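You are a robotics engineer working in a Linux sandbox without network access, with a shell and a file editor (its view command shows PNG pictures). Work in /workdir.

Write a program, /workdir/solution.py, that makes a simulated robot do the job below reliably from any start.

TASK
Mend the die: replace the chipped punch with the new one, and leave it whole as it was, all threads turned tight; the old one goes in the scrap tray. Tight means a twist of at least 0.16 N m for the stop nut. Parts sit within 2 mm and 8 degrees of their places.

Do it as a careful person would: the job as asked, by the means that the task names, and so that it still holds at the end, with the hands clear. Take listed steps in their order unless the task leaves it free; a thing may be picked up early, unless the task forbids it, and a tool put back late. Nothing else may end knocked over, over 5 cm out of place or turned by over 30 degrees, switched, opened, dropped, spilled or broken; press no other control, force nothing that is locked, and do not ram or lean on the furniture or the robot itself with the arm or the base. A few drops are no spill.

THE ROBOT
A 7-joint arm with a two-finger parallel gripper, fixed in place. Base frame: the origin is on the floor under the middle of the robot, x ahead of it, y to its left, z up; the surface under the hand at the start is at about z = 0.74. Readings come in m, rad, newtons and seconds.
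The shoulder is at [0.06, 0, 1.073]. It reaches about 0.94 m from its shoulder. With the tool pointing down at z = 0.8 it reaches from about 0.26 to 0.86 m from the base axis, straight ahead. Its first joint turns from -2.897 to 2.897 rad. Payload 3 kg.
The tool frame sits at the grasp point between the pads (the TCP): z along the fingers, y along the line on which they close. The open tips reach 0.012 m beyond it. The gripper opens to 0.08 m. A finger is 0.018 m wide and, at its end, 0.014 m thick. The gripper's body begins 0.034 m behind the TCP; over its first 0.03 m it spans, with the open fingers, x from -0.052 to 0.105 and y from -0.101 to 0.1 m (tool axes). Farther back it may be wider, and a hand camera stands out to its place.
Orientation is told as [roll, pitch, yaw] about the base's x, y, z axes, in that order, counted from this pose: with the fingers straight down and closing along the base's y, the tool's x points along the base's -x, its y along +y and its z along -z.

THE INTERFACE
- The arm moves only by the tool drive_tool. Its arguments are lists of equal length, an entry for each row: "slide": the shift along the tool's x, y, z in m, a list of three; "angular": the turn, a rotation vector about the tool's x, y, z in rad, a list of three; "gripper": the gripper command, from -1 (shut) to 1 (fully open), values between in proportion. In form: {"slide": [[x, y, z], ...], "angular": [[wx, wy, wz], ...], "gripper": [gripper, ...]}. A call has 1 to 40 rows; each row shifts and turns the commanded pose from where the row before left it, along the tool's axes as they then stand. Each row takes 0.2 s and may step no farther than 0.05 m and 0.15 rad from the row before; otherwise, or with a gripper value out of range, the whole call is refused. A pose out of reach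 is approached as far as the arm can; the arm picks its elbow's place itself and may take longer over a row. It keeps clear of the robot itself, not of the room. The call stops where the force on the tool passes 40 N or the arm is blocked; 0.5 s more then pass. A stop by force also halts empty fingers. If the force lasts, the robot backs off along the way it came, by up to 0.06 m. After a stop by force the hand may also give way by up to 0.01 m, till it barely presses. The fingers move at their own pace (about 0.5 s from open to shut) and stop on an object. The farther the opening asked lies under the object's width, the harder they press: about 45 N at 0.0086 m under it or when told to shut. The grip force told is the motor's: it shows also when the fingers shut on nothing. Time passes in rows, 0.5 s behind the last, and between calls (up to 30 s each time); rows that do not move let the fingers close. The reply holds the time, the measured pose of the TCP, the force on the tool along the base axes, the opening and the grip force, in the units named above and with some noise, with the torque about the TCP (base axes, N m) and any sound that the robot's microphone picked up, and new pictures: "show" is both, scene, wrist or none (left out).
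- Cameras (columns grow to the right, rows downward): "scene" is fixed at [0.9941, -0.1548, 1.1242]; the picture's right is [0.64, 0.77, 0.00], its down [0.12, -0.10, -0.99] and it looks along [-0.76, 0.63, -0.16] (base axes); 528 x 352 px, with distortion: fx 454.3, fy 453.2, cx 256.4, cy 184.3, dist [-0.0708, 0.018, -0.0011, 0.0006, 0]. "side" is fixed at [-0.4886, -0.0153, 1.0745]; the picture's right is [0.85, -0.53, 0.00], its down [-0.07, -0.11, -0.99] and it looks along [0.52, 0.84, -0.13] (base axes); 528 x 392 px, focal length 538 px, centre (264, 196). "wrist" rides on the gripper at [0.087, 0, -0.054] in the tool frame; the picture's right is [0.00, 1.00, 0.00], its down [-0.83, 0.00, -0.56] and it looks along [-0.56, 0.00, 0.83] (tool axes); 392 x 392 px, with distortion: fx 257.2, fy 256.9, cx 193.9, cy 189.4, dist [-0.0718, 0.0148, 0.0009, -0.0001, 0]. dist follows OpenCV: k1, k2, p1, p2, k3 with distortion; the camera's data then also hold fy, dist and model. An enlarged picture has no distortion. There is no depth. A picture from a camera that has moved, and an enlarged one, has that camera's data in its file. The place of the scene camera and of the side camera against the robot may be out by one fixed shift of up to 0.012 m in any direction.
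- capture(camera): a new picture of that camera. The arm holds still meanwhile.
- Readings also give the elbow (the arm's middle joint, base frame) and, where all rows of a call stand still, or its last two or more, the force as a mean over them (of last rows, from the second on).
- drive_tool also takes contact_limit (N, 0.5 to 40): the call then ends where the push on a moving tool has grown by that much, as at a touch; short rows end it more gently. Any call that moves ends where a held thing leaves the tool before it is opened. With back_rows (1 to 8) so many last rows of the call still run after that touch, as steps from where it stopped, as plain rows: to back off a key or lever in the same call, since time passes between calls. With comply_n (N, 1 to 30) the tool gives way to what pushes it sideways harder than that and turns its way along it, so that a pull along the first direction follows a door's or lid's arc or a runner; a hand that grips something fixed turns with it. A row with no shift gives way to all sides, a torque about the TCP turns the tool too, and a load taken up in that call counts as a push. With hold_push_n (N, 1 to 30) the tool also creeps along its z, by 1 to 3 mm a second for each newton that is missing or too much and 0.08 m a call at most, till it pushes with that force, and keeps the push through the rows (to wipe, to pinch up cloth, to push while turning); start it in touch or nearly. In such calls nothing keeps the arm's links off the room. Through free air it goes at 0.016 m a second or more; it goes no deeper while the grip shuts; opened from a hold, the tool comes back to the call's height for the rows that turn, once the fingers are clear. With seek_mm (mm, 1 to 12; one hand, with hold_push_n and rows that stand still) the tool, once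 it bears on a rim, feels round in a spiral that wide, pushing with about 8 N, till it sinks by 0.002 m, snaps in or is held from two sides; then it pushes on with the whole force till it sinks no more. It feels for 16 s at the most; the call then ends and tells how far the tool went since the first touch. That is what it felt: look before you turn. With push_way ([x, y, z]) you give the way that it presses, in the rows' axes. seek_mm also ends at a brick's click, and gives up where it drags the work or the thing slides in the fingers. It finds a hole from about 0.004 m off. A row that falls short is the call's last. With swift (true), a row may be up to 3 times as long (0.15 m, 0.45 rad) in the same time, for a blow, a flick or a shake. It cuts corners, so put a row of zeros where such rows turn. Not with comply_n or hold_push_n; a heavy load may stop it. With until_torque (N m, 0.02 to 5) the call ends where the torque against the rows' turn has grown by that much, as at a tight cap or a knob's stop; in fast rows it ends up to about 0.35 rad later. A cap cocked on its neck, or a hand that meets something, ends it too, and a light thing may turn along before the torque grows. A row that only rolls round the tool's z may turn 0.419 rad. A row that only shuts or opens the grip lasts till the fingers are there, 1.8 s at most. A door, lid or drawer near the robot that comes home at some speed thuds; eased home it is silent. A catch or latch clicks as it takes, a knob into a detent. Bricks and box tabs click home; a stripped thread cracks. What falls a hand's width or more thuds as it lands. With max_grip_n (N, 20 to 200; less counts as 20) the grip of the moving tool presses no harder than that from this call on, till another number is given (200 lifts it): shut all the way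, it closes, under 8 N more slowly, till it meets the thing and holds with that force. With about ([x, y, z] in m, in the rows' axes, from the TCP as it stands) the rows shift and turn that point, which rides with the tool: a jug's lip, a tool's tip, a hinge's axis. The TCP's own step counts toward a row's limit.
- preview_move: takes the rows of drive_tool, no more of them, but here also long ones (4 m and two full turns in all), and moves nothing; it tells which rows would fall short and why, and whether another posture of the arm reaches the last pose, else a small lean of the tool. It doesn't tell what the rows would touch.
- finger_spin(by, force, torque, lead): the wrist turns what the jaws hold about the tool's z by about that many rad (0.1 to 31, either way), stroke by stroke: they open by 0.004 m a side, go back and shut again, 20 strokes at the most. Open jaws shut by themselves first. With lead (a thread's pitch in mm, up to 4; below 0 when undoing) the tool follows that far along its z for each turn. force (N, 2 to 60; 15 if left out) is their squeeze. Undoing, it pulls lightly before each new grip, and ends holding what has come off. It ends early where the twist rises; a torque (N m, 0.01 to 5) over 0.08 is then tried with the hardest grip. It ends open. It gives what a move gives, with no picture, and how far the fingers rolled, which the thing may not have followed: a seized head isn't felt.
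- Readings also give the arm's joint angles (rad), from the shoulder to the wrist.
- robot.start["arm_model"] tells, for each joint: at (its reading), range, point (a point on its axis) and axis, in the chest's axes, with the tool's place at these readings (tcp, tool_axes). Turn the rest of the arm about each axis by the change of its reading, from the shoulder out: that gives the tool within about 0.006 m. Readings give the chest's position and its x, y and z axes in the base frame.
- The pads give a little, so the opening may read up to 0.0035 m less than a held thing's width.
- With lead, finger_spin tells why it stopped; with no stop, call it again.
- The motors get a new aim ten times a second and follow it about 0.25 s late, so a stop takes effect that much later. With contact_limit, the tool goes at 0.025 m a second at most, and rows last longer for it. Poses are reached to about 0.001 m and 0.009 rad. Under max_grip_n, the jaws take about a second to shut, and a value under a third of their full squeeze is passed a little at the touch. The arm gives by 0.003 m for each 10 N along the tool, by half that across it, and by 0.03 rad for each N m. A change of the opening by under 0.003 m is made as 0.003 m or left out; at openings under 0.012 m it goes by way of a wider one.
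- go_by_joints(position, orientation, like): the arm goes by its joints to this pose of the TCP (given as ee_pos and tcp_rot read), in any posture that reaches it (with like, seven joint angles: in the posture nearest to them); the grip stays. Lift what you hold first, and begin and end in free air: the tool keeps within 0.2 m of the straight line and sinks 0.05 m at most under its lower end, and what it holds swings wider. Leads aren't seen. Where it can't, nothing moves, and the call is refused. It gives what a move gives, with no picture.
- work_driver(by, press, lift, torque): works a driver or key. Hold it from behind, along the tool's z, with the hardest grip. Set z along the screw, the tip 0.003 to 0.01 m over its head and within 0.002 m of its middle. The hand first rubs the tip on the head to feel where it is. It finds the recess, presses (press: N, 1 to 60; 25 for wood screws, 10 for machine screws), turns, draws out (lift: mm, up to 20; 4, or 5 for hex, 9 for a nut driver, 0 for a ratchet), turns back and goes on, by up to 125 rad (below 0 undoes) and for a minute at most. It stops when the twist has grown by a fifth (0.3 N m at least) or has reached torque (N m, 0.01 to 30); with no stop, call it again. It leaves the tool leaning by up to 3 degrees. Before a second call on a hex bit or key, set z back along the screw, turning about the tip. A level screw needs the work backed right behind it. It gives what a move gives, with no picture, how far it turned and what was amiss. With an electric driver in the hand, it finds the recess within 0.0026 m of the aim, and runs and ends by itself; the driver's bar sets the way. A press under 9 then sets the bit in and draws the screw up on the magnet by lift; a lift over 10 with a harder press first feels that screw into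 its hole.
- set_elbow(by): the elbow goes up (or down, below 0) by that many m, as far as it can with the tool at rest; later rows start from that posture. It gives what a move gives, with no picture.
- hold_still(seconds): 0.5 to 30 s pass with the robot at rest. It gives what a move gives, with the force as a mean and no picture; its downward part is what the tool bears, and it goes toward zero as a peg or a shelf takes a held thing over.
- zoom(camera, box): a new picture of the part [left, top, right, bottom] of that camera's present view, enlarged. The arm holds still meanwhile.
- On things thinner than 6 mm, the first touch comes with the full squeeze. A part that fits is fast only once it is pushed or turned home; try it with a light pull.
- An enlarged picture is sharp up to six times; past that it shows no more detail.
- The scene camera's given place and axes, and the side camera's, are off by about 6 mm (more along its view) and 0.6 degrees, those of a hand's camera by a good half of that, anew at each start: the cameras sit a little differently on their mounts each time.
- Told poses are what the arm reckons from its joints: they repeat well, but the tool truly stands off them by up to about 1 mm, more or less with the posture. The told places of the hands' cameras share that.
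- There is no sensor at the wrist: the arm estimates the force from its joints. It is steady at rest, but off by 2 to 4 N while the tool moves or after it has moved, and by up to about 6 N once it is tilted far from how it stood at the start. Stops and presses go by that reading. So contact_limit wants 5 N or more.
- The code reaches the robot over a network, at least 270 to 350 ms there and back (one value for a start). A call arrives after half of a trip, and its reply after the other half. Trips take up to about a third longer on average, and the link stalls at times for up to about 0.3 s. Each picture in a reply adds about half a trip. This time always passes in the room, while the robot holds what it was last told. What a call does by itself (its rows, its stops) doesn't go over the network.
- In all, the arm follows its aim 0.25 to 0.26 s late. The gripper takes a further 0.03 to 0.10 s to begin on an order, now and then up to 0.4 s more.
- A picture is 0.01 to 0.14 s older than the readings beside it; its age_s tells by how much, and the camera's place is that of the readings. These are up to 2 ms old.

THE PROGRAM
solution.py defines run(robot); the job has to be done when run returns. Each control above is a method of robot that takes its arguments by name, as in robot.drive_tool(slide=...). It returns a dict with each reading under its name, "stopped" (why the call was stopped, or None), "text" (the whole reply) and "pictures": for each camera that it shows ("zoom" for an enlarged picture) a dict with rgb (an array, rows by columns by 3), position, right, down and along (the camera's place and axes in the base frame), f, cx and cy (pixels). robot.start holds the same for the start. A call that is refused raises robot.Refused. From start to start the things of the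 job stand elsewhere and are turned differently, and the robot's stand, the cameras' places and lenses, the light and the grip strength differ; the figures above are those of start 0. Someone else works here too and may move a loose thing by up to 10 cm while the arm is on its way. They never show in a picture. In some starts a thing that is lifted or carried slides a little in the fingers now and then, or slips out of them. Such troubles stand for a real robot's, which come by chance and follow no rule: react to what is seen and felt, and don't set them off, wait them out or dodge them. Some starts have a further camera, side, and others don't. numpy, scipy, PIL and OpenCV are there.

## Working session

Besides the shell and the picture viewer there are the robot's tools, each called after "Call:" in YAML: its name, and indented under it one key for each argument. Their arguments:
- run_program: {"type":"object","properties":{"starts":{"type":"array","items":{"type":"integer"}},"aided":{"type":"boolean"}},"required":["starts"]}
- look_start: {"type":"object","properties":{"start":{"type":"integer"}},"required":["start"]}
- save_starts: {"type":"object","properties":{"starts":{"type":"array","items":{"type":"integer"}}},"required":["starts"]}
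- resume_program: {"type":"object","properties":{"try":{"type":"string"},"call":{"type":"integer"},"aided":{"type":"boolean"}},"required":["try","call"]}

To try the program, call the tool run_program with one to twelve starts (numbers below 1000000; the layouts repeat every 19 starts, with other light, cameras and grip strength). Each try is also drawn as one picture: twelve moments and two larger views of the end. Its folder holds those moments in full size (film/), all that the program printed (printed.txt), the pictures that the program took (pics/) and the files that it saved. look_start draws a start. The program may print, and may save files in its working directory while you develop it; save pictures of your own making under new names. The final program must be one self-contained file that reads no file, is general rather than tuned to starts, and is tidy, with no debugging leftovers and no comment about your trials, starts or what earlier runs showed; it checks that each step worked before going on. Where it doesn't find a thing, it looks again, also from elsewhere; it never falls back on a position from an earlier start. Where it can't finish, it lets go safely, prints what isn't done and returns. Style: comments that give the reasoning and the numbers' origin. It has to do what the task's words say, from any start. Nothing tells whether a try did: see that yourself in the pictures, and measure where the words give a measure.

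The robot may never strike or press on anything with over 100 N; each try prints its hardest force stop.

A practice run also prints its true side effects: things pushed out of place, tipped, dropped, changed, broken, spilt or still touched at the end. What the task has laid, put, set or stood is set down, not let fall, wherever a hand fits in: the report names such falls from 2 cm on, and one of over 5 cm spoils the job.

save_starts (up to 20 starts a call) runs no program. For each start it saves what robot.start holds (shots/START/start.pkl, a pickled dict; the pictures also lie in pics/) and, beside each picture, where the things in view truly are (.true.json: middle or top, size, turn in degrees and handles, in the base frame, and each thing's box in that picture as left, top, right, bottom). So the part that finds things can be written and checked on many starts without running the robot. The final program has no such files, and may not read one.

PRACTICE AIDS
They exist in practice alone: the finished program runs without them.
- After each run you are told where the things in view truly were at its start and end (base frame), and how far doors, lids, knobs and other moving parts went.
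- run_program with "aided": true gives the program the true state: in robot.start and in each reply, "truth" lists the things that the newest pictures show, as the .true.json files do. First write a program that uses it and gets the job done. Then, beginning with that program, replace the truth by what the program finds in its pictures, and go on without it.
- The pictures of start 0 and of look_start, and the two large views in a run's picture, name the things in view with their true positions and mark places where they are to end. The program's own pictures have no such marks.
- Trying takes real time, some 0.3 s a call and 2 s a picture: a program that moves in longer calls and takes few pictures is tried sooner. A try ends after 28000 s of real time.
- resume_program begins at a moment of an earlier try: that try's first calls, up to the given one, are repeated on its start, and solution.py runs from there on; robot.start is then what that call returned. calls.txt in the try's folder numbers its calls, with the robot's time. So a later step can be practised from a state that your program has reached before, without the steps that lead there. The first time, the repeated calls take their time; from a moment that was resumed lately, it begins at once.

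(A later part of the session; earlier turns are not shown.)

View /workdir/pics/ends.png

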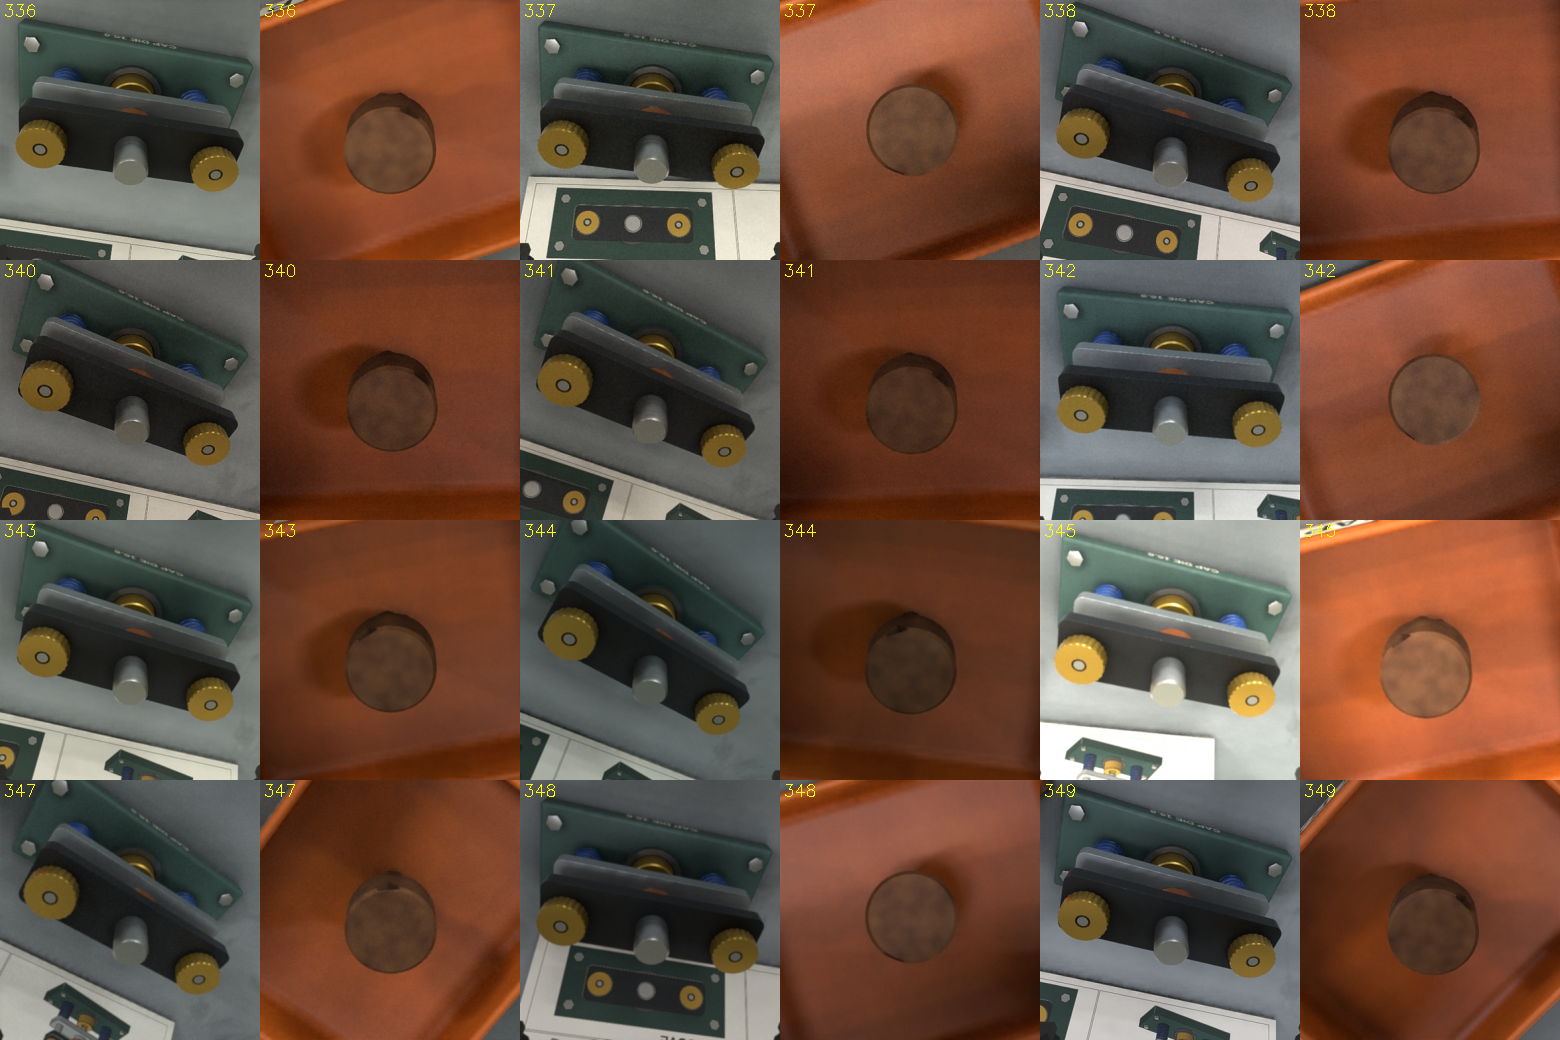

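```bash
cd /workdir && ls runs/042_start336 && for d in runs/042_start*; do echo "== $d"; tail -n 8 $d/printed.txt; done
```

```text
calls.txt
film
film.png
pics
printed.txt
solution.py
== runs/042_start336
The left nut is tight: it holds 0.28 N m.
The right nut is tight: it holds 0.33 N m.
The die is mended.
== runs/042_start337
The left nut is tight: it holds 0.27 N m.
The right nut is tight: it holds 0.28 N m.
The die is mended.
== runs/042_start338
The left nut is tight: it holds 0.33 N m.
The right nut is tight: it holds 0.28 N m.
The die is mended.
== runs/042_start340
new punch: stopped in row 8: the held thing left the tool; the commanded pose is now the measured one
The left nut is tight: it holds 0.27 N m.
The right nut is tight: it holds 0.24 N m.
The die is mended.
== runs/042_start341
The left nut is tight: it holds 0.33 N m.
The right nut is tight: it holds 0.33 N m.
The die is mended.
== runs/042_start342
The left nut is tight: it holds 0.23 N m.
The right nut is tight: it holds 0.28 N m.
The die is mended.
== runs/042_start343
chipped punch: stopped in row 5: the held thing left the tool; the commanded pose is now the measured one
The left nut is tight: it holds 0.20 N m.
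right nut: stopped in row 4: the held thing left the tool; the commanded pose is now the measured one
The right nut is tight: it holds 0.34 N m.
The die is mended.
== runs/042_start344
new punch: it is not where it should be
The left nut is tight: it holds 0.28 N m.
The right nut is tight: it holds 0.30 N m.
The die is mended.
== runs/042_start345
backing pad: stopped in row 5: the held thing left the tool; the commanded pose is now the measured one
The left nut is tight: it holds 0.28 N m.
The right nut is tight: it holds 0.21 N m.
The die is mended.
== runs/042_start347
The left nut is tight: it holds 0.34 N m.
The right nut is tight: it holds 0.21 N m.
The die is mended.
== runs/042_start348
The left nut is tight: it holds 0.36 N m.
The right nut is tight: it holds 0.23 N m.
The die is mended.
== runs/042_start349
The left nut is tight: it holds 0.24 N m.
The right nut is tight: it holds 0.24 N m.
The die is mended.
```

```bash
cd /workdir && python -m py_compile solution.py && echo compiled; cmp solution.py runs/042_start349/solution.py && echo "same as tried"; grep -nEi "open\(|imread|imwrite|pickle|np\.load|np\.save|truth|debug|trial|start [0-9]+|earlier run" solution.py; grep -nE "^(import|from) " solution.py
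```

```text
compiled
same as tried
12:from contextlib import suppress
13:from functools import lru_cache, partial
14:from itertools import islice, product
16:import cv2
17:import numpy as np
18:from scipy.optimize import differential_evolution, least_squares
19:from scipy.spatial.transform import Rotation
```

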